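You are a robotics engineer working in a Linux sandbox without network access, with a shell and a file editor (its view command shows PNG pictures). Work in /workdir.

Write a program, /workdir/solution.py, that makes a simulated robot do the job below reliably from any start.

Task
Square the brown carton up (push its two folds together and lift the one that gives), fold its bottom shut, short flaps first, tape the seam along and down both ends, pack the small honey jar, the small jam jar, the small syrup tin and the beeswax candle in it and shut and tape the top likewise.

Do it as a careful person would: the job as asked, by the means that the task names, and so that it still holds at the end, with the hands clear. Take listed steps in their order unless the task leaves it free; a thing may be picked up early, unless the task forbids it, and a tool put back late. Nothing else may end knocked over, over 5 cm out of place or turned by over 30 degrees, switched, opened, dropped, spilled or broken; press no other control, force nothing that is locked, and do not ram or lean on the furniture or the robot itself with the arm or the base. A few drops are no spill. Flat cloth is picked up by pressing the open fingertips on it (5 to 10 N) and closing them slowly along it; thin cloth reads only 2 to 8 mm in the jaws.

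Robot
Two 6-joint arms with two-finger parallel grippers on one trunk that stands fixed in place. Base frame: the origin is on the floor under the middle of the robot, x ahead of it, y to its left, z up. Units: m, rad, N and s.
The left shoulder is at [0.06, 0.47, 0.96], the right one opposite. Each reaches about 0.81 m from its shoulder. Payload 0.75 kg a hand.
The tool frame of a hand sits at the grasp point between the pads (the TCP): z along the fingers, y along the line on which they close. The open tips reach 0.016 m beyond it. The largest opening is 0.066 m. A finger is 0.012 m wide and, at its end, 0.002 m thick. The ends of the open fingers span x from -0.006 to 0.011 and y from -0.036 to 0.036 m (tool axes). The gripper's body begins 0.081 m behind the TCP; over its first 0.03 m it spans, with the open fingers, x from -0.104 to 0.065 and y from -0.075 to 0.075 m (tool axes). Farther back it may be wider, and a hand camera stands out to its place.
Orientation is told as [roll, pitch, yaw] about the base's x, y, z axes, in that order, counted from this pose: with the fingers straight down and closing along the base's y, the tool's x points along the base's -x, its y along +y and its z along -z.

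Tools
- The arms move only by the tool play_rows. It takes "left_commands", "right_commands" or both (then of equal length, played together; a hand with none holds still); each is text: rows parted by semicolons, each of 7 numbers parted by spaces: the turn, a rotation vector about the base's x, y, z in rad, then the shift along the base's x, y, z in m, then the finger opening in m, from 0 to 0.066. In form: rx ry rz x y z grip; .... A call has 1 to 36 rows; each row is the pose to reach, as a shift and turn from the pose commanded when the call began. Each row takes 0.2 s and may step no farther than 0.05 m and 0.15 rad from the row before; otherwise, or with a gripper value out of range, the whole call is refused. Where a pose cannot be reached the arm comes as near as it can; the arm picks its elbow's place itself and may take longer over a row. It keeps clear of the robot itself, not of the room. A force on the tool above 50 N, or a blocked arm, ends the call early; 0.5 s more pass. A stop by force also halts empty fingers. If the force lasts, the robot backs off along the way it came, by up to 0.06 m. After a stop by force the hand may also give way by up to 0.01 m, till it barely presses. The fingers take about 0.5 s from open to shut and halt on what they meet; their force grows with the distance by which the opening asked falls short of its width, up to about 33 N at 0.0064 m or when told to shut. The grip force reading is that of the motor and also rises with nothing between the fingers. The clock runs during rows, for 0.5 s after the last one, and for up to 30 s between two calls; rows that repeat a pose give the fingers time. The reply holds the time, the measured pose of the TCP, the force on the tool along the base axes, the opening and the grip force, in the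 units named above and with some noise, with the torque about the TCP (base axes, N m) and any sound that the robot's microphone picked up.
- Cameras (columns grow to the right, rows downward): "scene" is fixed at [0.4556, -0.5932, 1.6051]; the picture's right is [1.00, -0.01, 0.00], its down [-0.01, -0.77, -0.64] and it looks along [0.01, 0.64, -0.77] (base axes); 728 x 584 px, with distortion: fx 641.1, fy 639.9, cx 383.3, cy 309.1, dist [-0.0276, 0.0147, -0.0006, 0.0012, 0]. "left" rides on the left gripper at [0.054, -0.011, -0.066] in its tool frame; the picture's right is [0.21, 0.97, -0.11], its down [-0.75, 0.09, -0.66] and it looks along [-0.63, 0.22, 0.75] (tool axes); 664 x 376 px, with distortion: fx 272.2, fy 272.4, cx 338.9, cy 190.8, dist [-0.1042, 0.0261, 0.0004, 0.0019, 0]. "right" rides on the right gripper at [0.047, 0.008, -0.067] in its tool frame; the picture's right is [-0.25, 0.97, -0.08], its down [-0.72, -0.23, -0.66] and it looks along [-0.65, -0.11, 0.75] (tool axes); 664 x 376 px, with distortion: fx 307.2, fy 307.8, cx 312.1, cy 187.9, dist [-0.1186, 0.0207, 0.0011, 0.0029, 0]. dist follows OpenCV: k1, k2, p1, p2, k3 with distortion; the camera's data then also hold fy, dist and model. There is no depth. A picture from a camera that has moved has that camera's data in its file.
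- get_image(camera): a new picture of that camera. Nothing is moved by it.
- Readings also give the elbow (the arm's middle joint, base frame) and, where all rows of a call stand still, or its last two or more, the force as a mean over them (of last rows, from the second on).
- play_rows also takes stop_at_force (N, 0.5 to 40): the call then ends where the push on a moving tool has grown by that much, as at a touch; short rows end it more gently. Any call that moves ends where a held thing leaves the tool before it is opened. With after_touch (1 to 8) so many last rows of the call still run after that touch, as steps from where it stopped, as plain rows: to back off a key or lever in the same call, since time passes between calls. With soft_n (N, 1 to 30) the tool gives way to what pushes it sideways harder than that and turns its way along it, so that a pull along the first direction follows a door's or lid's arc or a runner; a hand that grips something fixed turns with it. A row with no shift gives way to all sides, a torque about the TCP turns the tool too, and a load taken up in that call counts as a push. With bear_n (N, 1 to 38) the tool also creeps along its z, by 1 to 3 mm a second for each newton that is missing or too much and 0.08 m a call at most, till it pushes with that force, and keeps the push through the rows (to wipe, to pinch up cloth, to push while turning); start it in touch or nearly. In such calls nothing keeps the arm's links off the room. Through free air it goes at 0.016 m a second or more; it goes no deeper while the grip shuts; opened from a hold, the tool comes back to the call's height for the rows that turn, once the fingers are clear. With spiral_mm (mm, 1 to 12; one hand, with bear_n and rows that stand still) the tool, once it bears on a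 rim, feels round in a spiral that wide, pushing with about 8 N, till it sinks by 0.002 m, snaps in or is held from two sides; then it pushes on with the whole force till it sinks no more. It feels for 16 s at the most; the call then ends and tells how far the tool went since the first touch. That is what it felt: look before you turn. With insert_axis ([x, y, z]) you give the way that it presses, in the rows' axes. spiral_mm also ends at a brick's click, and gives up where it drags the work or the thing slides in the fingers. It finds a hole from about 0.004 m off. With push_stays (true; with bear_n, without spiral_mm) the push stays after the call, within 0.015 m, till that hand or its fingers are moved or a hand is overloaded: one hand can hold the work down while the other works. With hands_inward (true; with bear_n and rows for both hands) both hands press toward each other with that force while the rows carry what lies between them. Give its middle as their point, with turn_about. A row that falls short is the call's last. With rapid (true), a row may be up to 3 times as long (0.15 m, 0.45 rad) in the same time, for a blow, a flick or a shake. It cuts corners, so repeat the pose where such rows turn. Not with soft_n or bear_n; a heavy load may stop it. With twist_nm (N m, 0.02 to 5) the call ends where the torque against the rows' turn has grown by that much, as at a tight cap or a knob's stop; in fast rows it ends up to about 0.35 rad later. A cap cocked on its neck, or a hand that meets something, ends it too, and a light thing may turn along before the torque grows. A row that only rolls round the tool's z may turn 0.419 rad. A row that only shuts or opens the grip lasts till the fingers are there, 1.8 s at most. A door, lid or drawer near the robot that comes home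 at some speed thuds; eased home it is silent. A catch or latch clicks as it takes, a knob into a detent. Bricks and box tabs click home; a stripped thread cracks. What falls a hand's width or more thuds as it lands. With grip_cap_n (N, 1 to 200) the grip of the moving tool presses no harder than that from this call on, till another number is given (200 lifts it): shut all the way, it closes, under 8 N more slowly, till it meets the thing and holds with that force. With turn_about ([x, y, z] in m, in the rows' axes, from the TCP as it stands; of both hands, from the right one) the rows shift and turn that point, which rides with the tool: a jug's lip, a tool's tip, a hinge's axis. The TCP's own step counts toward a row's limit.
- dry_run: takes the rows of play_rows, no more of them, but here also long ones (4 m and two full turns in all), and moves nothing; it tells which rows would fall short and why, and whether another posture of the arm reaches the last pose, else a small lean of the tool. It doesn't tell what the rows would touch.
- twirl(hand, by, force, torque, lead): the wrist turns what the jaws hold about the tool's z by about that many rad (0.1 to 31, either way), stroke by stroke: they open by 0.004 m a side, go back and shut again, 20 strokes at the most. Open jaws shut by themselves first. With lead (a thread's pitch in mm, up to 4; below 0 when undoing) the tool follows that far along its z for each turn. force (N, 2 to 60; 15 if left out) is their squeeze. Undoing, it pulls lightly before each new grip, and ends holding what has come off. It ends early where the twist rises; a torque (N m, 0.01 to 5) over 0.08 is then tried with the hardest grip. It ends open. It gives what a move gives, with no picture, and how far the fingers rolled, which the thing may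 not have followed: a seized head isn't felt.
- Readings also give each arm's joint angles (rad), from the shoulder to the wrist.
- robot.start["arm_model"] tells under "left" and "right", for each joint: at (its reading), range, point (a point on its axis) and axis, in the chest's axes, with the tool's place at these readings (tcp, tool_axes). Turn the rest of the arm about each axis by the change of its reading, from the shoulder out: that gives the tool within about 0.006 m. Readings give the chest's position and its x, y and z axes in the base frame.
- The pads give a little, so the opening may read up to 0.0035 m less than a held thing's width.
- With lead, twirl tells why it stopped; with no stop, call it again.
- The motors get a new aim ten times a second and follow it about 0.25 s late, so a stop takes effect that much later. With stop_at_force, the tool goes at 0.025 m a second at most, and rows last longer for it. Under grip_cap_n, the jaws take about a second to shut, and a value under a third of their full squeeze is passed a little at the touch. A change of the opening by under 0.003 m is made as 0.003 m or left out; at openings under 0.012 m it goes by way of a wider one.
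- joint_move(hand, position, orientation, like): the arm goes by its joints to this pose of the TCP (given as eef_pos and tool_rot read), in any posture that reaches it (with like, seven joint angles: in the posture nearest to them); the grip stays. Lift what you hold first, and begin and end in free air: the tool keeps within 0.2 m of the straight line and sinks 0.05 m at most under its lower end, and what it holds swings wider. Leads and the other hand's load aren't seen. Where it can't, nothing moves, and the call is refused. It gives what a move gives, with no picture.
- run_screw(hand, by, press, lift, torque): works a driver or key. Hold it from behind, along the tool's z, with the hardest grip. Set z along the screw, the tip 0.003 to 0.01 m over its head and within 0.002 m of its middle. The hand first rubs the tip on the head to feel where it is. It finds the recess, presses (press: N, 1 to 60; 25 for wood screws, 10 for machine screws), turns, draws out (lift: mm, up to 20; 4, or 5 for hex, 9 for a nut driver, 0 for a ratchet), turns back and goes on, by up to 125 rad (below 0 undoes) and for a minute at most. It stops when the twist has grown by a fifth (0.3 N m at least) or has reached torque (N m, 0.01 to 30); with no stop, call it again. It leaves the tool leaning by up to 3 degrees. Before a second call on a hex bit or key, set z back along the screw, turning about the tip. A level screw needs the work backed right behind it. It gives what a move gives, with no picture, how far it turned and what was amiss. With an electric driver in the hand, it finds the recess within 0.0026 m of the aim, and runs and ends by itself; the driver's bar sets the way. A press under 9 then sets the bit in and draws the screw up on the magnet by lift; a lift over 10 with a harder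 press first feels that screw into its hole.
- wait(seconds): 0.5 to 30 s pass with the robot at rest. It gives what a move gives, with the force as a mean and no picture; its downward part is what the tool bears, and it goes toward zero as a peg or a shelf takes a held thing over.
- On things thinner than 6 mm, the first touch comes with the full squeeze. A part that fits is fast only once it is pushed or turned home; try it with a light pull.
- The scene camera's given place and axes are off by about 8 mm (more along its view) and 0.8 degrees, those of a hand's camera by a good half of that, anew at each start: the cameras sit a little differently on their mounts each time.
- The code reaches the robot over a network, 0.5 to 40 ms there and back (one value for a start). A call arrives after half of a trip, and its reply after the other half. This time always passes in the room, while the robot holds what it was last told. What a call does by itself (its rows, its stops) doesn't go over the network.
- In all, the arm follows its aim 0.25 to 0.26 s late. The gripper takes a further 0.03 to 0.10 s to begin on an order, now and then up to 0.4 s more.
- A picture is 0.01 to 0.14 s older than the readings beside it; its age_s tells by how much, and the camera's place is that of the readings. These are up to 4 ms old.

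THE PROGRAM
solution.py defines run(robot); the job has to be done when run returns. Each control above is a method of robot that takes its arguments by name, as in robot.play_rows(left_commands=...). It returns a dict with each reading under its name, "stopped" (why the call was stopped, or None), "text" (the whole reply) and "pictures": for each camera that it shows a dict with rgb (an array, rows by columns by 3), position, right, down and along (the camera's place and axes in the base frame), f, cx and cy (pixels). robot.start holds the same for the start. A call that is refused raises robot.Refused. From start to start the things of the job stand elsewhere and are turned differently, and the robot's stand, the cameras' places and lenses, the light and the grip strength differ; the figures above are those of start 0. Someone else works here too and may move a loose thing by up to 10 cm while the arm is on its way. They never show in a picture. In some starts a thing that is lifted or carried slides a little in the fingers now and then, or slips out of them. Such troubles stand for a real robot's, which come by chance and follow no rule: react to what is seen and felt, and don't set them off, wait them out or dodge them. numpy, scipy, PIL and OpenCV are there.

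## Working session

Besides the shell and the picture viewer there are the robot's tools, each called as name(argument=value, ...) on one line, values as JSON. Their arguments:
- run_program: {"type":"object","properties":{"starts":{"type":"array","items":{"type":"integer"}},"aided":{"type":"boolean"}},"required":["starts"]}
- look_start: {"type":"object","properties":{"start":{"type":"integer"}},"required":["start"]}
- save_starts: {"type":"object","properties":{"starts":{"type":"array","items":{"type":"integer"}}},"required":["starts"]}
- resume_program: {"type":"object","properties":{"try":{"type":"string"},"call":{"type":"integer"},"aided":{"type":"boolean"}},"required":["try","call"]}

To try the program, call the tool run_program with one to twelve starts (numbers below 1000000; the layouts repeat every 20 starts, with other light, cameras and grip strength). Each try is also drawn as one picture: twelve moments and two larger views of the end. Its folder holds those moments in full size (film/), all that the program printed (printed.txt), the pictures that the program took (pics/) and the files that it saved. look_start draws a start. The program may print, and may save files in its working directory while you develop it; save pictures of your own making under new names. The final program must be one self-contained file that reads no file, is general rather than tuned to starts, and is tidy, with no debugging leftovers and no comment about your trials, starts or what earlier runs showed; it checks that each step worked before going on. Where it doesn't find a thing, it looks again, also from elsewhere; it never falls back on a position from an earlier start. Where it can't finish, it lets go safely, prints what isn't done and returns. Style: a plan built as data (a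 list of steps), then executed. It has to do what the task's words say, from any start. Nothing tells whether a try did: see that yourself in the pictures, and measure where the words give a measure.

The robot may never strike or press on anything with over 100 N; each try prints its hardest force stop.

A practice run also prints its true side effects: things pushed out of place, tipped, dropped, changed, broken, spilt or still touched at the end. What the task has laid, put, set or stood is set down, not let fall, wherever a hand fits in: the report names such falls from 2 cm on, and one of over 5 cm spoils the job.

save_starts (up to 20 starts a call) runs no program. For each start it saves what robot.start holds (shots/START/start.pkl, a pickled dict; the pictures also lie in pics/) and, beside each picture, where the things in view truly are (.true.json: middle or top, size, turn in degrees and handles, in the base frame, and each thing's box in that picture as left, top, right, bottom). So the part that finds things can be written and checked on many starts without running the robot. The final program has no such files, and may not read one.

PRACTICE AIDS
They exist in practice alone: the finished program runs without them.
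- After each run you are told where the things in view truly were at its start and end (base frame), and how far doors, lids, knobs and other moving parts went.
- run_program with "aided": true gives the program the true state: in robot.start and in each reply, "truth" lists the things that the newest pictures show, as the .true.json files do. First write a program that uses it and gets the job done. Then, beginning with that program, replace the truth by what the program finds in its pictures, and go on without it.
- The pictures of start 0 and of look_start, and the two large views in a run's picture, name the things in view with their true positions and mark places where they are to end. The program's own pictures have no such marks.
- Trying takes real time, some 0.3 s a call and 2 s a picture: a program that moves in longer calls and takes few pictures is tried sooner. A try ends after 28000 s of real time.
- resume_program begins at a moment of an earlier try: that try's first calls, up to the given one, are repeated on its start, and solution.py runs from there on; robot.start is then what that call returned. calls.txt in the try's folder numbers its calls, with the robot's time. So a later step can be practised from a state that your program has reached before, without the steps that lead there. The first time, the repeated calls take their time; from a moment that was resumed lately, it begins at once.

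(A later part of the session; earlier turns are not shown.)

```bash
cd /workdir/dev; wc -l p*.py dj.py; cat p7_job.py
```

```text
  304 p0_core.py
   73 p1_sight.py
  152 p2_flat.py
  296 p3_things.py
   80 p4_carton.py
   87 p5_robot.py
  294 p6_work.py
  393 p7_job.py
   14 plot.py
  113 dj.py
 1806 total


# ---------------------------------------------------------------- the job

# Where the carton is worked on: the azimuth of its seam and the y of its middle.
ACROSS, ASLANT = (90, 0.0), (133, -0.07)
# For each try at the flat carton: the push on its folds, and how much higher than usual the left and the right hand meet them.
SQUEEZES = ((22, -0.001, 0), (26, -0.002, 0.002), (26, 0, -0.002), (30, -0.003, 0), (30, 0.001, 0.003))
# The posture in which the right wrist bends through to its other side, with the gun hanging nose down.
GUN_UP = vec(0.0, -0.05, 1.85, 0, 0.3, -0.5)
GUN_READY = GUN_UP * (1, 1, 1, 1, -1, 1)
SLOTS = ((0.033, -0.066), (-0.033, -0.066), (0.033, -0.001), (-0.033, -0.001))


def path_of(arm, beats):
    return [point for beat in beats.values() for point in beat.get(arm, ())]


def standing(frame, shear=0.0, on_flaps=True):
    carton = Carton(np.r_[frame.p, rad(heading(frame.R[:, 0]))])
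    carton.shear[0], carton.on_flaps = rad(shear), on_flaps
    return carton


class Job(Worker):

    def workplace(self, azimuth, y):
        """A frame on the table for the carton, its seam at this azimuth, as near to the robot as the table's edge allows."""
        for x in np.arange(0.41, 0.53, 0.005):
            frame = Pose((x, y, self.level), spin(Z, azimuth - 90))
            if self.table.distance(frame @ ring(0.095, -0.1)).max() < 0:
                break
        return frame

    def squaring(self, x, stop_turn=0, pry_turn=0, pry_tilt=32):
        """The moves that open the flat carton out; x is where along the folds the hands work."""
        left, right = self.arms
        frame = self.flat.frame @ Pose(X * x)

        def stop(y, z):
            return frame @ Pose((0, y, z), aim(-90 + stop_turn, 42, -90))

        def pry(y, z, angle=0):
            return frame @ Pose((0, y, z), aim(90 + pry_turn, np.interp(angle, (55, 116), (32, pry_tilt)), 90)) @ Pose(Y * OPEN / 2)

        def lift(*stages):
            return [pry(-0.12 - radius * math.cos(rad(angle)), CARD + radius * math.sin(rad(angle)), angle) for angle, radius in stages]

        return {"ready": {left: [(stop(0.127, 0.03), 0.0)], right: [(pry(-0.296, 0.03), OPEN)]},
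                "down": {left: [stop(0.127, 0.002)], right: [pry(-0.296, 0.0102)]},
                "touch": {left: [stop(0.122, 0.002)], right: [pry(-0.289, 0.0102)]},
                "crack": {left: [stop(0.122, 0.002)], right: lift((8, 0.169), (16, 0.169), (24, 0.169))},
                "lift": {left: [stop(0.123, 0.002)], right: lift((40, 0.169), (55, 0.169))},
                "erect": {left: [stop(0.125, 0.001)], right: lift((70, 0.16), (82, 0.159), (96, 0.158))},
                "give way": {left: [stop(0.155, 0.04), (stop(0.27, 0.12), OPEN)]},
                "overbend": {right: lift((106, 0.157), (116, 0.157), (125, 0.159), (131, 0.161), (131, 0.161), (131, 0.161),
                                         (122, 0.17), (109, 0.176), (96, 0.18), (88, 0.21))}}

    def crack_open(self, beats, force, *rises):
        """Pushes the folds together at the level of their creases and lifts the right one, if it gives."""
        left, right = self.arms

        def squeeze(name, push):
            inward = unit(beats[name][right][-1] @ (Y * -OPEN / 2) - beats[name][left][-1].p)
            self.go({arm: [arm.pressing(pose, (inward * arm.side - Z * 0.18) * push) + Z * trims[arm] for pose in path + path[-1:]]
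                     for arm, path in beats[name].items()}, step=0.007); self.say(name, F=self.flat.frame)
            return ((left.pose.p - right.pose @ (Y * -OPEN / 2)) @ self.flat.frame.R)[1:]

        trims = dict(zip(self.arms, rises))
        for name, push in [("down", 0)] * 2 + [("touch", 0)] * 2:
            squeeze(name, push)
            for arm, rise in zip(self.arms, rises):
                trims[arm] += 0.8 * (beats[name][arm][0].p[2] + rise - arm.pose.p[2])
        squeeze("touch", 4)
        span = norm(squeeze("touch", force))
        if abs(span - 0.411) > 0.01:
            raise Trouble("a hand has missed its fold")
        given = span - norm(squeeze("crack", force)); note("span %.4f given %.4f" % (span, given))
        if given < 0.003:
            squeeze("touch", 7)
            squeeze("down", 0)
            raise Trouble("the fold does not give")
        if given > 0.022 or abs(norm(squeeze("lift", 7) - (0.24, 0)) - 0.171) > 0.009:
            raise Trouble("a hand has slipped off its fold")

    def square_up(self):
        left, right = self.arms
        x, *pry = self.easiest(right, lambda x, *pry: path_of(right, self.squaring(x, 0, *pry)),
                               variants((0, -0.025, 0.025), (0, 12, -12, 24, -24), (32, 45, 58)))
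        stop = self.easiest(left, lambda *stop: path_of(left, self.squaring(x, *stop)), variants((0, 12, -12, 24, 36)))
        beats = self.squaring(x, *stop, *pry)
        self.make_room(np.vstack([self.sweep(arm, path_of(arm, beats))[1] for arm in self.arms] + [self.working_room(),
                                 np.c_[self.flat.frame @ stroke((-0.12, 0.12, 0.02), (0.12, 0.12, 0.02), 16), [0.02] * 16]]))
        self.mark("parked")
        for arm, [(pose, opening)] in beats["ready"].items():
            self.travel(arm, pose, opening)
        self.crack_open(beats, *SQUEEZES[0])
        flat, self.flat.place = self.flat.frame, None
        for name, beat in list(beats.items())[5:]:
            self.go(beat, step=0.03 if name == "give way" else 0.014); self.say(name, F=flat)
        self.carton = standing(flat @ Pose(Y * -0.035), -24)
        self.carton.lying = True

    def working_room(self):
        """Balls that cover the table where the carton is worked on."""
        spots = lattice(np.linspace(-0.07, 0.07, 4), np.linspace(-0.17, 0.17, 8), [0.04]).reshape(-1, 3)
        frames = [self.workplace(azimuth, y) for azimuth, y in stroke(ACROSS, ASLANT, 3)]
        return np.vstack([np.c_[frame @ spots, np.full(len(spots), 0.045)] for frame in frames]
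                         + [self.sweep(arm, path)[1] for arm, path in self.flipping(frames[0], frames[0]).items()])

    def inspect(self, *arms):
        target = self.carton.frame @ (Z * 0.04)
        views = [view for arm in arms or self.arms for view in self.look_at(arm, target, 0.33)] + self.look("scene")
        self.track(views)

    def work(self, paths, tag, step=0.012):
        self.go({arm: path + path[-1:] for arm, path in paths.items()}, step=step, turn=0.1); self.peek(tag)

    def pinch(self, arm, pose, opening, *then):
        self.travel(arm, backed(pose, 0.05), opening)
        self.go({arm: [pose, pose, *then] + [0.0] * 4}, step=0.015); self.say("pinch %.4f" % arm.width, [arm], F=self.carton.frame)
        if not 0.001 < arm.width < 0.006:
            raise Trouble("the fingers missed the flap")

    def let_go(self, arm):
        self.go({arm: [0.04] * 3 + [backed(arm.goal, 0.05)]}, step=0.02)

    def stand_up(self):
        """Takes the lying carton by its upper bottom flap and tips it onto its top flaps; the hand keeps hold of it."""
        right, lying = self.right, self.carton
        self.inspect()
        foot = lying.hinge(2)[0] - Z * (2 * HALF_HEIGHT + FLAP)

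        def tipping(tilt, y, azimuth):
            grip = Pose(lying.on_flap(0, 0, FLAP - 0.028, 0, -0.04) - foot, aim(90, tilt))
            start = Pose(lying.frame @ foot, table_frame(lying.place).R)
            end = self.workplace(azimuth, y) @ Pose(foot * (1, 1, 0) - lying.skew)
            path = [start.blend(end, share) @ Pose(Z * lift, spin(Y, angle - 90)) @ grip for angle, share, lift in
                    ((20, 0, 0), (35, 0.2, 0.02), (50, 0.55, 0.02), (65, 0.9, 0.015), (75, 1.05, 0.008), (83, 1.03, 0.002), (90, 1, 0))]
            astride = Pose(lying.frame @ (grip.p + foot), path[0].R)
            return [backed(astride, 0.05), astride, *path, backed(path[-1], 0.05)]

        tilt, y, azimuth = self.easiest(right, tipping, variants((20, 10, 30, 0), (-0.04, -0.06, -0.09, -0.12), (100, 90)))
        _, astride, raised, *path, _ = tipping(tilt, y, azimuth)
        self.pinch(right, astride, OPEN, 0.016, 0.016, raised)
        self.carton = standing(self.workplace(azimuth, y) @ Pose(-lying.skew), deg(lying.shear[0]))
        self.work({right: path}, "tipped")

    def bending(self, arm, side, path, extra=0.0):
        """Aims that move the fingertips along the path over a flap with the push that its crease takes."""
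        frame = self.carton.frame
        return [arm.pressing(pose, frame.R @ self.carton.resistance(side, frame.inv() @ pose.p, extra)) for pose in path]

    def carry(self, paths, opening, force, carton):
        """Clamps the carton between both hands at the paths' second poses and lets go of it at their last but one."""
        for arm, path in paths.items():
            self.travel(arm, path[0], opening)
        self.settle({arm: path[0] for arm, path in paths.items()}, 0.003, 1)
        inward = [unit(b.p - a.p) for a, b in zip(paths[self.left], paths[self.right])][1:]
        self.work({arm: [path[1], arm.pressing(path[1], inward[0] * arm.side * force)] for arm, path in paths.items()}, "clamped")
        self.carton = carton
        self.work({arm: [arm.pressing(pose, way * arm.side * force) for pose, way in zip(path[1:-1], inward)] for arm, path in paths.items()}, "carried")
        self.go({arm: path[-2:] for arm, path in paths.items()}, step=0.01)

    def bring(self, station, leeway):
        """Slides the carton to its workplace with the fingers astride two corners, unless it stands near enough to it."""
        target = self.workplace(*station)
        for _ in range(3):
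            self.inspect()
            carton = standing(target, 0, self.carton.on_flaps)
            carton.flaps, start = self.carton.flaps, self.carton.frame
            if max(norm(carton.frame @ end - start @ end) for end in (Y * 0.12, Y * -0.12)) < leeway:
                return
            paths = {}
            for arm in self.arms:
                def sliding(tilt):
                    return [start.blend(carton.frame, share) @ Pose(R=spin(Z, 90 - 90 * arm.side))
                            @ Pose((HALF_WIDTH + out, HALF_LENGTH + out, 0.025), aim(-135, tilt))
                            for share, out in ((0, 0.015), *((i / 5, -0.013) for i in range(6)), (1, 0.015))]

                paths[arm] = sliding(*self.easiest(arm, sliding, variants((42, 35, 28))))
            self.carry(paths, 0.05, 6, carton)
        raise Trouble("the carton does not stay at its workplace")

    def fold_first(self):
        """With the right hand holding the far flap, pushes the carton square and folds the left short flap so far in that it stays down."""
        left, right = self.arms
        if not 0.001 < right.width < 0.006:
            self.bring(ACROSS, 0.09)

            def gripped(tilt, along):
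                return [self.carton.frame @ Pose(self.carton.on_flap(0, 0, FLAP - 0.028, 0, along), aim(90, tilt))]

            self.pinch(right, *gripped(*self.easiest(right, gripped, variants((20, 30, 40), (-0.05, -0.08)))), 0.05)
        self.inspect(left)
        clearance = 0.03 + HALF_WIDTH * abs(math.tan(self.carton.shear[0]))
        carton, hold = standing(table_frame(self.carton.place) @ Pose(self.carton.skew), 0, self.carton.on_flaps), right.goal

        def push(angle, off=0.003):
            reach, tilt, x = (np.interp(angle, (30, 75, 110, 145), values)
                              for values in ((0.058, 0.044, 0.044, 0.038), (52, 52, 48, 21), (0.02, 0.014, 0.01, 0.004)))
            return carton.frame @ Pose(carton.on_flap(1, angle, reach, off, -x), aim(-90, tilt))

        self.travel(left, push(0, clearance), OPEN)
        self.carton = carton
        self.work({left: [push(0)]}, "square")
        for angles, opening, extra in (((15, 30), OPEN, 0), ((45, 60, 75, 90), 0.056, 0), ((105, 120, 133, 145), 0.05, 0), ((145,), 0.05, 0.15)):
            path = [push(angle) for angle in angles]
            pulls = [carton.frame.R @ carton.resistance(1, carton.frame.inv() @ pose.p) * (-0.7, -0.7, 0) for pose in path]
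            self.work({left: [(pose, opening) for pose in self.bending(left, 1, path, extra)],
                       right: [right.pressing(hold, pull) for pull in pulls]}, "first", 0.01)
        self.work({left: [push(120), push(90), push(80, 0.04)], right: [hold]}, "off", 0.02)
        carton.flaps[1] = rad(84)

    def fold_long(self):
        """Turns the far flap over the short ones while the right of them is held down, then folds both long flaps flat."""
        left, right = self.arms
        if 0.001 < right.width < 0.006:
            self.let_go(right)
        self.bring(ASLANT, 0.02); self.mark("aslant")
        carton = self.carton
        frame = carton.frame

        def gripped(angle):
            return frame @ Pose(carton.hinge(0)[0], spin(Y, -angle)) @ Pose((0, 0.07, 0.014), aim(-90, 41))

        def short(tilt, turn):
            return [frame @ Pose(carton.on_flap(3, angle, 0.042, 0.003), aim(90 + turn, tilt))
                    for angle in np.linspace(deg(carton.flaps[3]) - 30, 95, 5)]

        def near(turn, tilt):
            points = [vec(-HALF_WIDTH - off, 0, 0.035) for off in (0.03, 0.004, 0.02)]
            points += [carton.on_flap(2, angle, np.interp(angle, (45, 90), (0.068, 0.052)), 0.003) for angle in range(-15, 91, 15)]
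            return [frame @ Pose(point, aim(turn, tilt)) for point in points]

        def far(turn, tilt):
            return [frame @ Pose(carton.on_flap(0, angle, np.interp(angle, (45, 90), (0.062, 0.04)), 0.003, 0.01), aim(turn, tilt))
                    for angle in (-5, *range(15, 91, 15))]

        rest = deg(carton.flaps[0])
        self.pinch(left, gripped(rest), 0.04)
        self.go({right: [0.0]})
        first, *holding = short(*self.easiest(right, short, variants((55, 48), (0, -12, -24)), carton.solids()[4:7]))
        self.travel(right, first)
        self.work({right: self.bending(right, 3, holding)}, "short held")
        self.work({left: [gripped(angle) for angle in np.linspace(rest, 48, 4)]}, "far 48")
        carton.flaps[[0, 1, 3]] = np.radians([42, 87, 87])
        self.go({right: [backed(holding[-1], 0.05)]})
        first, backing, *second = near(*self.easiest(right, near, variants((20, 35, 5, 50), (36, 28, 20))))
        self.travel(right, first)
        self.go({left: [gripped(25)], right: [backing]}, step=0.012)
        self.go({left: [0.04] * 3 + [left.goal + frame.R @ vec(0, 0.07, 0.02)]}, step=0.02)
        carton.flaps[0] = rad(25)
        self.go({left: [0.0]}); self.say("let go", F=frame)
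        first, *folding = far(*self.easiest(left, far, variants((-103, -90, -115), (38, 45, 30))))
        self.travel(left, first)
        self.work({left: self.bending(left, 0, folding[:3]), right: [right.pressing(backing, frame.R[:, 0] * 2)]}, "far 45")
        self.work({left: self.bending(left, 0, folding[3:]) + [left.pressing(folding[-1], Z * -20)], right: [backing]}, "far 90")
        self.work({right: second[:2] + self.bending(right, 2, second[2:5])}, "near 30")
        self.work({right: self.bending(right, 2, second[5:]) + [right.pressing(second[-1], Z * -9)]}, "near 90")
        self.go({right: [second[-1] + Z * 0.06]}, step=0.015)
        self.go({left: [folding[-1], folding[-1] + Z * 0.06]}, step=0.015)
        carton.flaps[:] = np.radians([52, 87, 52, 87])

    # ------------------------------------------------------------ taping

    def take_gun(self):
        right = self.right

        def grasp():
            ways = [way[1:] for way in self.grasps(self.gun) if way[1] is right]
            if not ways:
                raise Trouble("the right hand cannot get at the tape gun")
            return *ways[0], self.gun.frame

        *_, home = self.pick(self.gun, grasp)
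        self.travel(right, right.place(GUN_UP))
        self.swing(right, right.place(GUN_READY), GUN_READY)
        return home

    def return_gun(self, home):
        right = self.right
        self.travel(right, right.place(GUN_READY))
        self.swing(right, right.place(GUN_UP), GUN_UP)
        self.travel(right, home @ self.held[right][1].inv() + Z * 0.04)
        self.put(right, home)

    def gun_at(self, top, y, z, lean):
        """The hand's pose that has the roller's axis at (y, z) over the seam, the handle leading by the lean."""
        nose_down = spin(-X, lean) @ np.column_stack([-Z, -Y, -X])
        return top @ Pose((0, y, z), nose_down) @ Pose(-self.gun.roller) @ self.held[self.right][1].inv()

    def roll(self, top, normal, force, stations):
        """Rolls through the stations (y, z, lean), pressing on a face; tells how much farther out than thought the face lies."""
        right, out, normal = self.right, 0.01, top.R @ normal
        roller = self.held[right][1] @ self.gun.roller
        for station in [stations[0]] * 2 + list(stations):
            pose = self.gun_at(top, *station)
            self.go({right: [right.pressing(pose + normal * out, normal * -force, roller)]}, step=0.007, turn=0.06)
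            out = np.clip((right.pose @ roller - pose @ roller) @ normal, -0.025, 0.025); self.gunsay("roll %d" % (out * 1000), top)
        return out

    def lay_tape(self):
        """Lays one strip up the right end wall, along the seam and down the left end wall, and tears it off."""
        left, right = self.arms
        self.inspect(left)
        top, end = self.carton.frame @ Pose(Z * (HALF_HEIGHT + CARD / 2)), HALF_LENGTH + 0.014

        def astride(turn, tilt):
            return [top @ Pose((0, 0.02, z), aim(-90 + turn, tilt)) for z in (0.075, 0.02, 0.002)]

        def behind(tilt):
            return [top @ Pose((x, y, z), aim(-125, tilt)) for x, y, z in ((0.15, 0.06, 0.05), (0.03, 0, 0.03), (0.025, 0, 0.002))]

        def swoop(*stations):
            self.go({right: [self.gun_at(top, *station) for station in stations]}, step=0.01, turn=0.08); self.gunsay("swoop", top)

        over, lower, hold = astride(*self.easiest(left, astride, variants((0, -12), (45, 38, 30))))
        self.travel(left, over, OPEN)
        self.work({left: [lower, (hold, 0.04), left.pressing(hold, Z * -22)]}, "held")
        self.carton.flaps[:] = rad(90)
        self.travel(right, self.gun_at(top, -end - 0.04, -0.03, -35)); self.mark("start")
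        top += top.R[:, 1] * -self.roll(top, -Y, 5.5, stroke((-end, -0.042, -35), (-end, -0.01, -35), 3))
        swoop((-end - 0.012, -0.005, -35), (-end, 0.03, -20), (-0.11, 0.03, 0))
        self.roll(top, Z, 9, stroke((-0.11, 0.012, 0), (-0.04, 0.012, 0), 3))
        aside, lower, hold_again = behind(*self.easiest(left, behind, variants((55, 48, 62))))
        self.go({left: [hold, over, (aside, 0.0)]}, step=0.02)
        self.roll(top, Z, 8, stroke((-0.04, 0.012, 0), (0.122, 0.012, 50), 7))
        swoop((0.122, 0.03, 50), (end, 0.026, 60), (end + 0.02, 0, 65), (end + 0.02, -0.012, 65))
        self.work({left: [lower, hold_again, left.pressing(hold_again, Z * -22)]}, "again", step=0.02)
        self.roll(top, Y, 5.5, stroke((end, -0.012, 65), (end, -0.05, 65), 3))
        swoop((0.16, -0.05, 60), (0.17, -0.04, 30), (0.17, 0.07, 30))
        self.go({left: [hold_again, lower, aside]}, step=0.02)

    def tape(self):
        if self.right not in self.held:
            self.bring(ASLANT, 0.025)
            self.travel(self.left, mirrored(self.left, *REST))
            self.home = self.take_gun(); self.mark("gun")
        self.lay_tape(); self.mark("laid")
        self.return_gun(self.home)

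    # ------------------------------------------------------------ turning over and packing

    def flipping(self, start, end):
        """The paths on which the level fingers clamp the end walls, lift the carton and roll it half a turn."""
        stages = [(start, 0.122, 0, 0.03), (start, 0.122, 0, 0), *((start.blend(end, turn / 180), 0.2, turn, 0) for turn in range(0, 181, 15)),
                  (end, 0.069, 180, 0), (end, 0.08, 180, 0.03)]
        return {arm: [foot @ Pose((0, arm.side * (HALF_LENGTH + 0.002 + off), height), aim(-90 * arm.side, 90, 180 + arm.side * (turn - 45)))
                      for foot, height, turn, off in stages] for arm in self.arms}

    def turn_over(self):
        self.bring(ACROSS, 0.025); self.mark("across")
        end = self.workplace(*ACROSS)
        paths = self.flipping(table_frame(self.carton.place), end)
        self.make_room(np.vstack([self.sweep(arm, path)[1] for arm, path in paths.items()]), self.working_room())
        self.carry(paths, OPEN, 10, standing(end, 0, False))

    def packing(self, item):
        """A grasp of the item, and a frame in the carton at which that hand can set it down."""
        floor = self.carton.frame @ Pose(Z * (1.5 * CARD - HALF_HEIGHT))
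        solids = self.obstacles(item, self.table)
        others = [solid for other in self.items if other is not item for solid in other.solids()]
        options = []
        for cost, arm, grip, width in self.grasps(item):
            kind = (arm, *grip.R[2].round(2), width)
            if kind in (option[-1] for option in options):
                continue
            options.append((math.inf, kind))
            for slot, azimuth in itertools.product(SLOTS, range(0, 360, 15)):
                frame = floor @ Pose((*slot, 0), spin(Z, azimuth - heading(grip.R[:, 2])))
                pose = frame @ grip
                slack = min(ease(arm, pose + Z * rise) for rise in (0, 0.1, 0.21))
                if slack > 0.04 and gap(carried(item.balls, frame), others) > 0:
                    room = gap(np.vstack([hand_balls(pose + Z * rise, min(width + 0.014, OPEN)) for rise in np.arange(0, 0.1, 0.015)]), solids)
                    options.append((cost + max(0, 0.3 - slack) + 200 * max(0, 0.012 - room) + 10 * arm.side * -slot[1] + 0.66 * (arm.side < 0), room, arm, grip, width, frame, kind))
        best = min(options, key=lambda option: option[0], default=[math.inf])
        if best[0] > 4:
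            raise Trouble(f"no hand gets the {item.name} into the carton")
        note("easiest", "packing %.1f" % best[0], "%.3f" % best[1], best[2].name, ints(floor.inv() @ best[5].p * 1000))
        return best[2:-1]

    def pack(self, number):
        item = self.items[int(number)]
        self.bring(ACROSS, 0.03)
        arm, _, _, frame = self.pick(item, lambda: self.packing(item))
        pose = frame @ self.held[arm][1].inv()
        self.travel(self.other(arm), mirrored(self.other(arm), *REST))
        self.travel(arm, pose + Z * 0.21)
        self.go({arm: [pose + Z * 0.09] * 2}, step=0.02)
        self.settle({arm: pose + Z * 0.09}, 0.002, 2)
        self.put(arm, frame)
        self.go({arm: [pose + Z * 0.18]})
```

```bash
cd /workdir/dev; cat p0_core.py p4_carton.py
```

```text
import heapq
import itertools
import math

import cv2
import numpy as np
from scipy.optimize import least_squares
from scipy.spatial.transform import Rotation

X, Y, Z = np.eye(3)
DOWN = np.diag([-1.0, 1.0, -1.0])
HANDS = ("left", "right")
rad, deg = math.radians, math.degrees


class Trouble(Exception):
    """A step did not do what it should."""


# ---------------------------------------------------------------- geometry

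def vec(*values):
    return np.array(values, float)


def norm(v):
    return float(np.linalg.norm(v))


def unit(v):
    return np.asarray(v, float) / norm(v)


def wrap(angle):
    return (angle + np.pi) % (2 * np.pi) - np.pi


def rotv(v):
    return cv2.Rodrigues(np.asarray(v, float))[0]


def logr(turn):
    return Rotation.from_matrix(turn).as_rotvec()


def spin(axis, degrees):
    return rotv(axis * rad(degrees))


def heading(v):
    return deg(math.atan2(v[1], v[0]))


def aim(azimuth, tilt, roll=0.0):
    """Tool axes: fingers tilted from straight down toward the azimuth, rolled about themselves."""
    return spin(Z, azimuth) @ spin(-Y, tilt) @ DOWN @ spin(Z, roll)


class Pose:
    """A rigid frame."""

    def __init__(self, p=(0, 0, 0), R=np.eye(3)):
        self.p, self.R = np.array(p, float), R

    def __matmul__(self, other):
        if isinstance(other, Pose):
            return Pose(self.p + self.R @ other.p, self.R @ other.R)
        return self.p + np.asarray(other, float) @ self.R.T

    def __add__(self, shift):
        return Pose(self.p + shift, self.R)

    def inv(self):
        return Pose(-self.p @ self.R, self.R.T)

    def blend(self, other, share):
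        return Pose(self.p + share * (other.p - self.p), rotv(share * logr(other.R @ self.R.T)) @ self.R)


# ---------------------------------------------------------------- arms

UPPER_ARM, FOREARM, WRIST_TO_TCP, CRANK = 0.30585, 0.3, 0.1998, 0.19595
JOINT_LOW = vec(-3.0, -1.75, 0.33, -3.0, -1.80, -3.02)
JOINT_HIGH = vec(3.0, 1.20, 3.05, 3.0, 2.17, 3.02)
JOINT_PACE = vec(0.07, 0.07, 0.08, 0.11, 0.11, 0.13)
JOINT_SWEEP = vec(0.6, 0.6, 0.45, 0.2, 0.22, 0.12)
RELAXED = vec(0, 0, 1.6, 0, 1.2, 0)
JOINT_SAG = vec(0, 0.041, 0.025, 0.08, 0.03, 0)
JOINT_DRAG = vec(0.003, 0.007, 0.009, 0.0027, 0.0045, 0.0036)
JOINT_DRAG_BY_LEVER = vec(0, 0.023, 0, 0, 0, 0)
JOINT_STIFFNESS = vec(200, 265, 227, 30, 60, 20)
LEAST_BEND = 0.16
OPEN = 0.066
TIP = Pose((0.0025, 0, 0.016))


class Arm:
    """One arm. Its poses are those of the point between the fingertips, as they truly lie."""

    def __init__(self, name, start):
        self.name = name
        self.side = 1 if name == "left" else -1
        self.shoulder = vec(0.06, 0.47 * self.side, 0.96)
        self.errors = np.zeros(12)
        self.load = (0.0, np.zeros(3))
        self.bulk = np.zeros((0, 4))
        self.read(start)
        self.hold_here()
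        self.grip = min(self.width, OPEN) if start[name + "_gripper_force"] < 4 else 0.0

    def read(self, reply):
        name = self.name
        self.reading = Pose(reply[name + "_eef_pos"],
                            Rotation.from_euler("xyz", reply[name + "_tool_rot"]).as_matrix() @ DOWN)
        near = np.array(reply[name + "_joint angles"])[[0, 1, 3, 4, 5, 6]]
        near[[0, 3, 5]] *= -self.side
        self.q = self.solve(self.reading, near) if abs(near[4]) > 0.3 and near[2] > 0.6 else near
        self.force = np.array(reply[name + "_contact_force"])
        self.width = reply[name + "_grip_width"]

    def hold_here(self):
        """After a stop the robot holds the arm by an aim of its own, which is only roughly known till the next swing."""
        self.q_sent, self.lead, self.adrift = self.q, np.zeros(6), True
        self.sent = self.command(self.q)

    def levers(self, q, point):
        """The arm of a weight at this point of the tool about each joint."""
        height = (self.chain(q) @ point)[2]
        return np.array([height - (self.chain(q + d) @ point)[2] for d in np.eye(6) * 1e-5]) / 1e-5

    def command(self, q):
        """Takes q as the next aim; returns the pose to ask for, ahead of the joints' friction and sag."""
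        self.lead = np.clip(self.lead + (q - self.q_sent) / 0.0015, -1, 1)
        self.q_sent = q
        own = self.levers(q, vec(0, 0, -0.11))
        sag = JOINT_SAG * own + self.load[0] * self.levers(q, self.load[1]) / JOINT_STIFFNESS
        return self.chain(q - sag + self.lead * (JOINT_DRAG + JOINT_DRAG_BY_LEVER * np.abs(own)))

    def chain(self, q):
        """The TCP as the motors would read it at these joint angles."""
        waist = rotv(Z * q[0])
        forearm = waist @ rotv(Y * (q[1] + q[2]))
        R = forearm @ rotv(Z * q[3]) @ rotv(Y * q[4]) @ rotv(Z * q[5])
        upper = waist @ vec(math.sin(q[1] + CRANK), 0, math.cos(q[1] + CRANK))
        return Pose(self.shoulder + upper * UPPER_ARM + forearm[:, 2] * FOREARM + R[:, 2] * WRIST_TO_TCP, R)

    def solve(self, tcp, near):
        wrist = tcp.p - tcp.R[:, 2] * WRIST_TO_TCP - self.shoulder
        d = min(max(norm(wrist), 0.05), UPPER_ARM + FOREARM - 1e-5)
        waist = math.atan2(wrist[1], wrist[0])
        lift = (math.atan2(norm(wrist[:2]), wrist[2]) - CRANK
                - math.acos((UPPER_ARM ** 2 + d * d - FOREARM ** 2) / (2 * UPPER_ARM * d)))
        elbow = CRANK + math.acos((d * d - UPPER_ARM ** 2 - FOREARM ** 2) / (2 * UPPER_ARM * FOREARM))
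        M = (rotv(Z * waist) @ rotv(Y * (lift + elbow))).T @ tcp.R
        twist, bend = math.atan2(M[1, 2], M[0, 2]), math.acos(min(1.0, max(-1.0, M[2, 2])))
        roll = math.atan2(M[2, 1], -M[2, 0])
        if near[4] < 0:
            twist, bend, roll = wrap(twist + np.pi), -bend, wrap(roll + np.pi)
        return vec(waist, lift, elbow, twist, bend, roll)

    def place(self, q, errors=None):
        """The true fingertip pose at these joint readings."""
        e = self.errors if errors is None else errors
        return self.chain(q + e[:6]) @ Pose(R=rotv(e[6:9])) @ TIP + e[9:12]

    def joints(self, pose, near=RELAXED):
        e = self.errors
        return self.solve((pose + -e[9:12]) @ TIP.inv() @ Pose(R=rotv(-e[6:9])), near) - e[:6]

    def pressing(self, pose, force, point=(0, 0, 0)):
        """The aim that makes the soft joints push with this force where the tool's point is stopped at the pose."""
        q = self.joints(pose, self.q_sent)
        torque = np.array([(self.place(q + d) @ point - self.place(q) @ point) @ force for d in np.eye(6) * 1e-5]) / 1e-5
        return self.place(q + torque / JOINT_STIFFNESS)

    def reaches(self, pose, near=RELAXED, margin=0.0):
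        q = self.joints(pose, near)
        return bool(np.all(q > JOINT_LOW + margin) and np.all(q < JOINT_HIGH - margin))

    @property
    def pose(self):
        return self.place(self.q)

    @property
    def goal(self):
        return self.place(self.q_sent)


class Body:
    """Both arms, moved through lists of waypoints: poses, openings, or (pose, opening) pairs."""

    def __init__(self, robot):
        self.robot = robot
        self.left, self.right = (Arm(name, robot.start) for name in HANDS)
        self.arms = (self.left, self.right)
        self.reply = robot.start

    def move(self, paths, step=0.03, turn=0.12, by_joints=False, **options):
        """Plays the paths in step with each other; tells whether they ran to their end."""
        rows = {arm: [] for arm in paths}
        now = {arm: (arm.goal, arm.q_sent, arm.grip) for arm in paths}
        for i in range(max(map(len, paths.values()))):
            ends = {}
            for arm, path in paths.items():
                point = path[min(i, len(path) - 1)]
                if not isinstance(point, tuple):
                    point = (point, now[arm][2]) if isinstance(point, Pose) else (now[arm][0], point)
                ends[arm] = point
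            count = max(math.ceil(max(norm(end.p - now[arm][0].p) / step,
                                      norm(logr(end.R @ now[arm][0].R.T)) / turn, 1) - 1e-3)
                        for arm, (end, _) in ends.items())
            for _ in range(8):
                legs = {arm: self.leg(arm, *now[arm][:2], ends[arm][0], count, by_joints) for arm in paths}
                haste = max(self.haste(arm, [now[arm][1]] + leg) for arm, leg in legs.items())
                if haste <= 1:
                    break
                count = math.ceil(count * min(haste, 1.6))
            else:
                raise Trouble("a path passes a posture that the wrist cannot follow")
            for arm, leg in legs.items():
                rows[arm] += [(q, ends[arm][1]) for q in leg]
                now[arm] = (ends[arm][0], leg[-1], ends[arm][1])
        return self.play(rows, **options)

    @staticmethod
    def leg(arm, start, q, end, count, by_joints):
        leg = []
        last = arm.joints(end, q) if by_joints else None
        for i in range(1, count + 1):
            if by_joints:
                leg.append(q + (last - q) * i / count)
            else:
                leg.append(arm.joints(start.blend(end, i / count), leg[-1] if leg else q))
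            if (np.any(leg[-1] < np.minimum(JOINT_LOW, q - 1e-3)) or np.any(leg[-1] > np.maximum(JOINT_HIGH, q + 1e-3))
                    or abs(leg[-1][4]) < min(LEAST_BEND, abs(q[4]) - 1e-3)):
                raise Trouble(f"the {arm.name} arm does not reach {end.p.round(3)} (joints {leg[-1].round(2)})")
        return leg

    @staticmethod
    def haste(arm, leg):
        """The largest step of a leg, as a share of what one row may take."""
        poses = [arm.chain(q) for q in leg]
        return max([np.abs(np.diff(leg, axis=0) / (2 * JOINT_PACE)).max()]
                   + [max(norm(b.p - a.p) / 0.047, norm(logr(b.R @ a.R.T)) / 0.143) for a, b in zip(poses, poses[1:])])

    def play(self, rows, **options):
        arms = list(rows)
        table = [[(arm.sent, arm.grip) for arm in arms]]
        for row in zip(*rows.values()):
            last, new = table[-1], [(arm.command(q), grip) for arm, (q, grip) in zip(arms, row)]
            parts = max(math.ceil(max(norm(b.p - a.p) / 0.049, norm(logr(b.R @ a.R.T)) / 0.147, 1))
                        for (a, _), (b, _) in zip(last, new))
            table += [[(a.blend(b, (i + 1) / parts), grip) for (a, _), (b, grip) in zip(last, new)] for i in range(parts)]
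        for first in range(1, len(table), 36):
            commands = {}
            for arm, path in zip(arms, zip(*table[first:first + 36])):
                commands[arm.name + "_commands"] = "; ".join(
                    " ".join(f"{n:.5f}" for n in (*logr(pose.R @ arm.sent.R.T), *(pose.p - arm.sent.p), grip))
                    for pose, grip in path)
                arm.sent, arm.grip = path[-1]
            self.take(self.robot.play_rows(**commands, **options))
            if self.reply["stopped"]:
                return False
        return True

    def swing(self, arm, pose, near=RELAXED):
        """Goes by the joints, also into another posture of the wrist."""
        q = arm.joints(pose, near)
        arm.sent, arm.adrift = arm.command(q), False
        like = np.insert(q * vec(-arm.side, 1, 1, -arm.side, 1, -arm.side), 2, 0)
        self.take(self.robot.joint_move(hand=arm.name, position=arm.sent.p.tolist(), like=like.tolist(),
                                        orientation=Rotation.from_matrix(arm.sent.R @ DOWN).as_euler("xyz").tolist()))

    def take(self, reply):
        self.reply = reply
        for arm in self.arms:
            arm.read(reply)
            if reply["stopped"]:
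                arm.hold_here()

    def feel(self, arm, way, most):
        """Advances the hand in small steps till something holds it up; tells whether anything did."""
        lags = []
        while len(lags) * 0.003 < most:
            stopped = not self.move({arm: [arm.goal + way * 0.003]})
            lags.append((arm.goal.p - arm.pose.p) @ way)
            if stopped or lags[-1] - min(lags) > 0.0025:
                note("feel", np.round(np.array(lags) * 1000, 1), ints(arm.force)); return True
        return False

    def settle(self, targets, tolerance=0.002, tries=3):
        """Trims the commands till the soft arms truly stand at their targets."""
        for _ in range(tries):
            paths = {}
            for arm, target in targets.items():
                shift, turn = target.p - arm.pose.p, logr(target.R @ arm.pose.R.T)
                if norm(shift) > 0.04:
                    raise Trouble(f"the {arm.name} hand is held up")
                if norm(shift) > tolerance or norm(turn) > 12 * tolerance:
                    paths[arm] = [Pose(arm.goal.p + 0.9 * shift, rotv(0.8 * turn) @ arm.goal.R)]
            if not paths:
                return
            self.move(paths)



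# ---------------------------------------------------------------- the opened carton

HALF_WIDTH, HALF_LENGTH, HALF_HEIGHT, FLAP, CARD = 0.0868, 0.1218, 0.0505, 0.0866, 0.0035
SHORT_HINGE = 0.0467
LONG_FLAPS, SHORT_FLAPS = [0, 2], [1, 3]


class Carton:
    """The opened carton. Its frame is at its middle, y along the seam and z toward the flaps that are worked on.

    Sides 0 to 3 face +x, +y, -x and -y. A flap's angle counts inward from upright.
    """

    def __init__(self, place):
        self.place = np.array(place, float)
        self.shear = np.zeros(1)
        self.flaps = np.zeros(4)
        self.lying = False
        self.on_flaps = True

    @property
    def frame(self):
        return table_frame(self.place) @ self.tipped(0 if self.lying else 90)

    def tipped(self, degrees):
        """Its frame over the table when it is raised so far from lying on its near wall."""
        side, end = HALF_WIDTH * math.cos(self.shear[0]) + CARD / 2, HALF_HEIGHT + (FLAP if self.on_flaps else CARD / 2)
        return Pose(Z * (side * math.cos(rad(degrees)) + end * math.sin(rad(degrees))), spin(Y, degrees - 90))

    @property
    def skew(self):
        """How far the shear has shifted the far wall."""
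        return HALF_WIDTH * vec(math.cos(self.shear[0]) - 1, math.sin(self.shear[0]), 0)

    def hinge(self, side):
        """The middle of a flap's hinge, half the hinge as a vector, and the way inward."""
        across_carton = HALF_WIDTH * vec(math.cos(self.shear[0]), math.sin(self.shear[0]), 0)
        middle, half = (across_carton, Y * HALF_LENGTH) if side in LONG_FLAPS else (Y * HALF_LENGTH, -across_carton)
        sign = 1 if side < 2 else -1
        height = HALF_HEIGHT if side in LONG_FLAPS else SHORT_HINGE
        return middle * sign + Z * height, half * sign, unit(np.cross(Z, half * sign))

    def on_flap(self, side, degrees, reach, off=0.0, along=0.0):
        """A point off the outer face of a flap at this angle, that far from its hinge."""
        middle, half, inward = self.hinge(side)
        c, s = math.cos(rad(degrees)), math.sin(rad(degrees))
        return middle + unit(half) * along + reach * (c * Z + s * inward) + off * (s * Z - c * inward)

    def flap_through(self, side, point):
        """The angle of the flap whose outer face touches the point, and the point's distance from the hinge."""
        middle, _, inward = self.hinge(side)
        across_hinge, up = (point - middle) @ inward, (point - middle)[2]
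        reach = math.hypot(across_hinge, up)
        return deg(math.atan2(across_hinge, up) + 0.003 / reach), reach

    def resistance(self, side, point, extra=0.0):
        """The force at this point that bends the flap from where it rests to there."""
        angle, reach = self.flap_through(side, point)
        rest = deg(self.flaps[side])
        torque = np.interp(angle, (rest, 15 + 1.5 * rest), (0, 0.28 if side in LONG_FLAPS else 0.2)) + extra
        return (self.on_flap(side, angle, 0, -1) - self.on_flap(side, angle, 0)) * torque / reach

    def panels(self):
        """Walls, then flaps, each as its middle and two half sides in the base frame."""
        walls, flaps = [], []
        depth = HALF_HEIGHT + FLAP * self.on_flaps
        for side, angle in enumerate(self.flaps):
            middle, half, inward = self.hinge(side)
            up = Z * (middle[2] + depth - 0.004 * (self.on_flaps and side in SHORT_FLAPS)) / 2
            out = (math.cos(angle) * Z + math.sin(angle) * inward) * FLAP / 2
            walls.append((middle - up, half, up))
            flaps.append((middle + out, half - unit(half) * 0.0038, out))
        frame = self.frame
        return np.array(walls + flaps) @ frame.R.T + np.outer((1, 0, 0), frame.p)

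    def solids(self):
        return [Solid(Pose(middle, np.column_stack([unit(a), unit(b), unit(np.cross(a, b))])), (norm(a), norm(b), CARD / 2))
                for middle, a, b in self.panels()]
```

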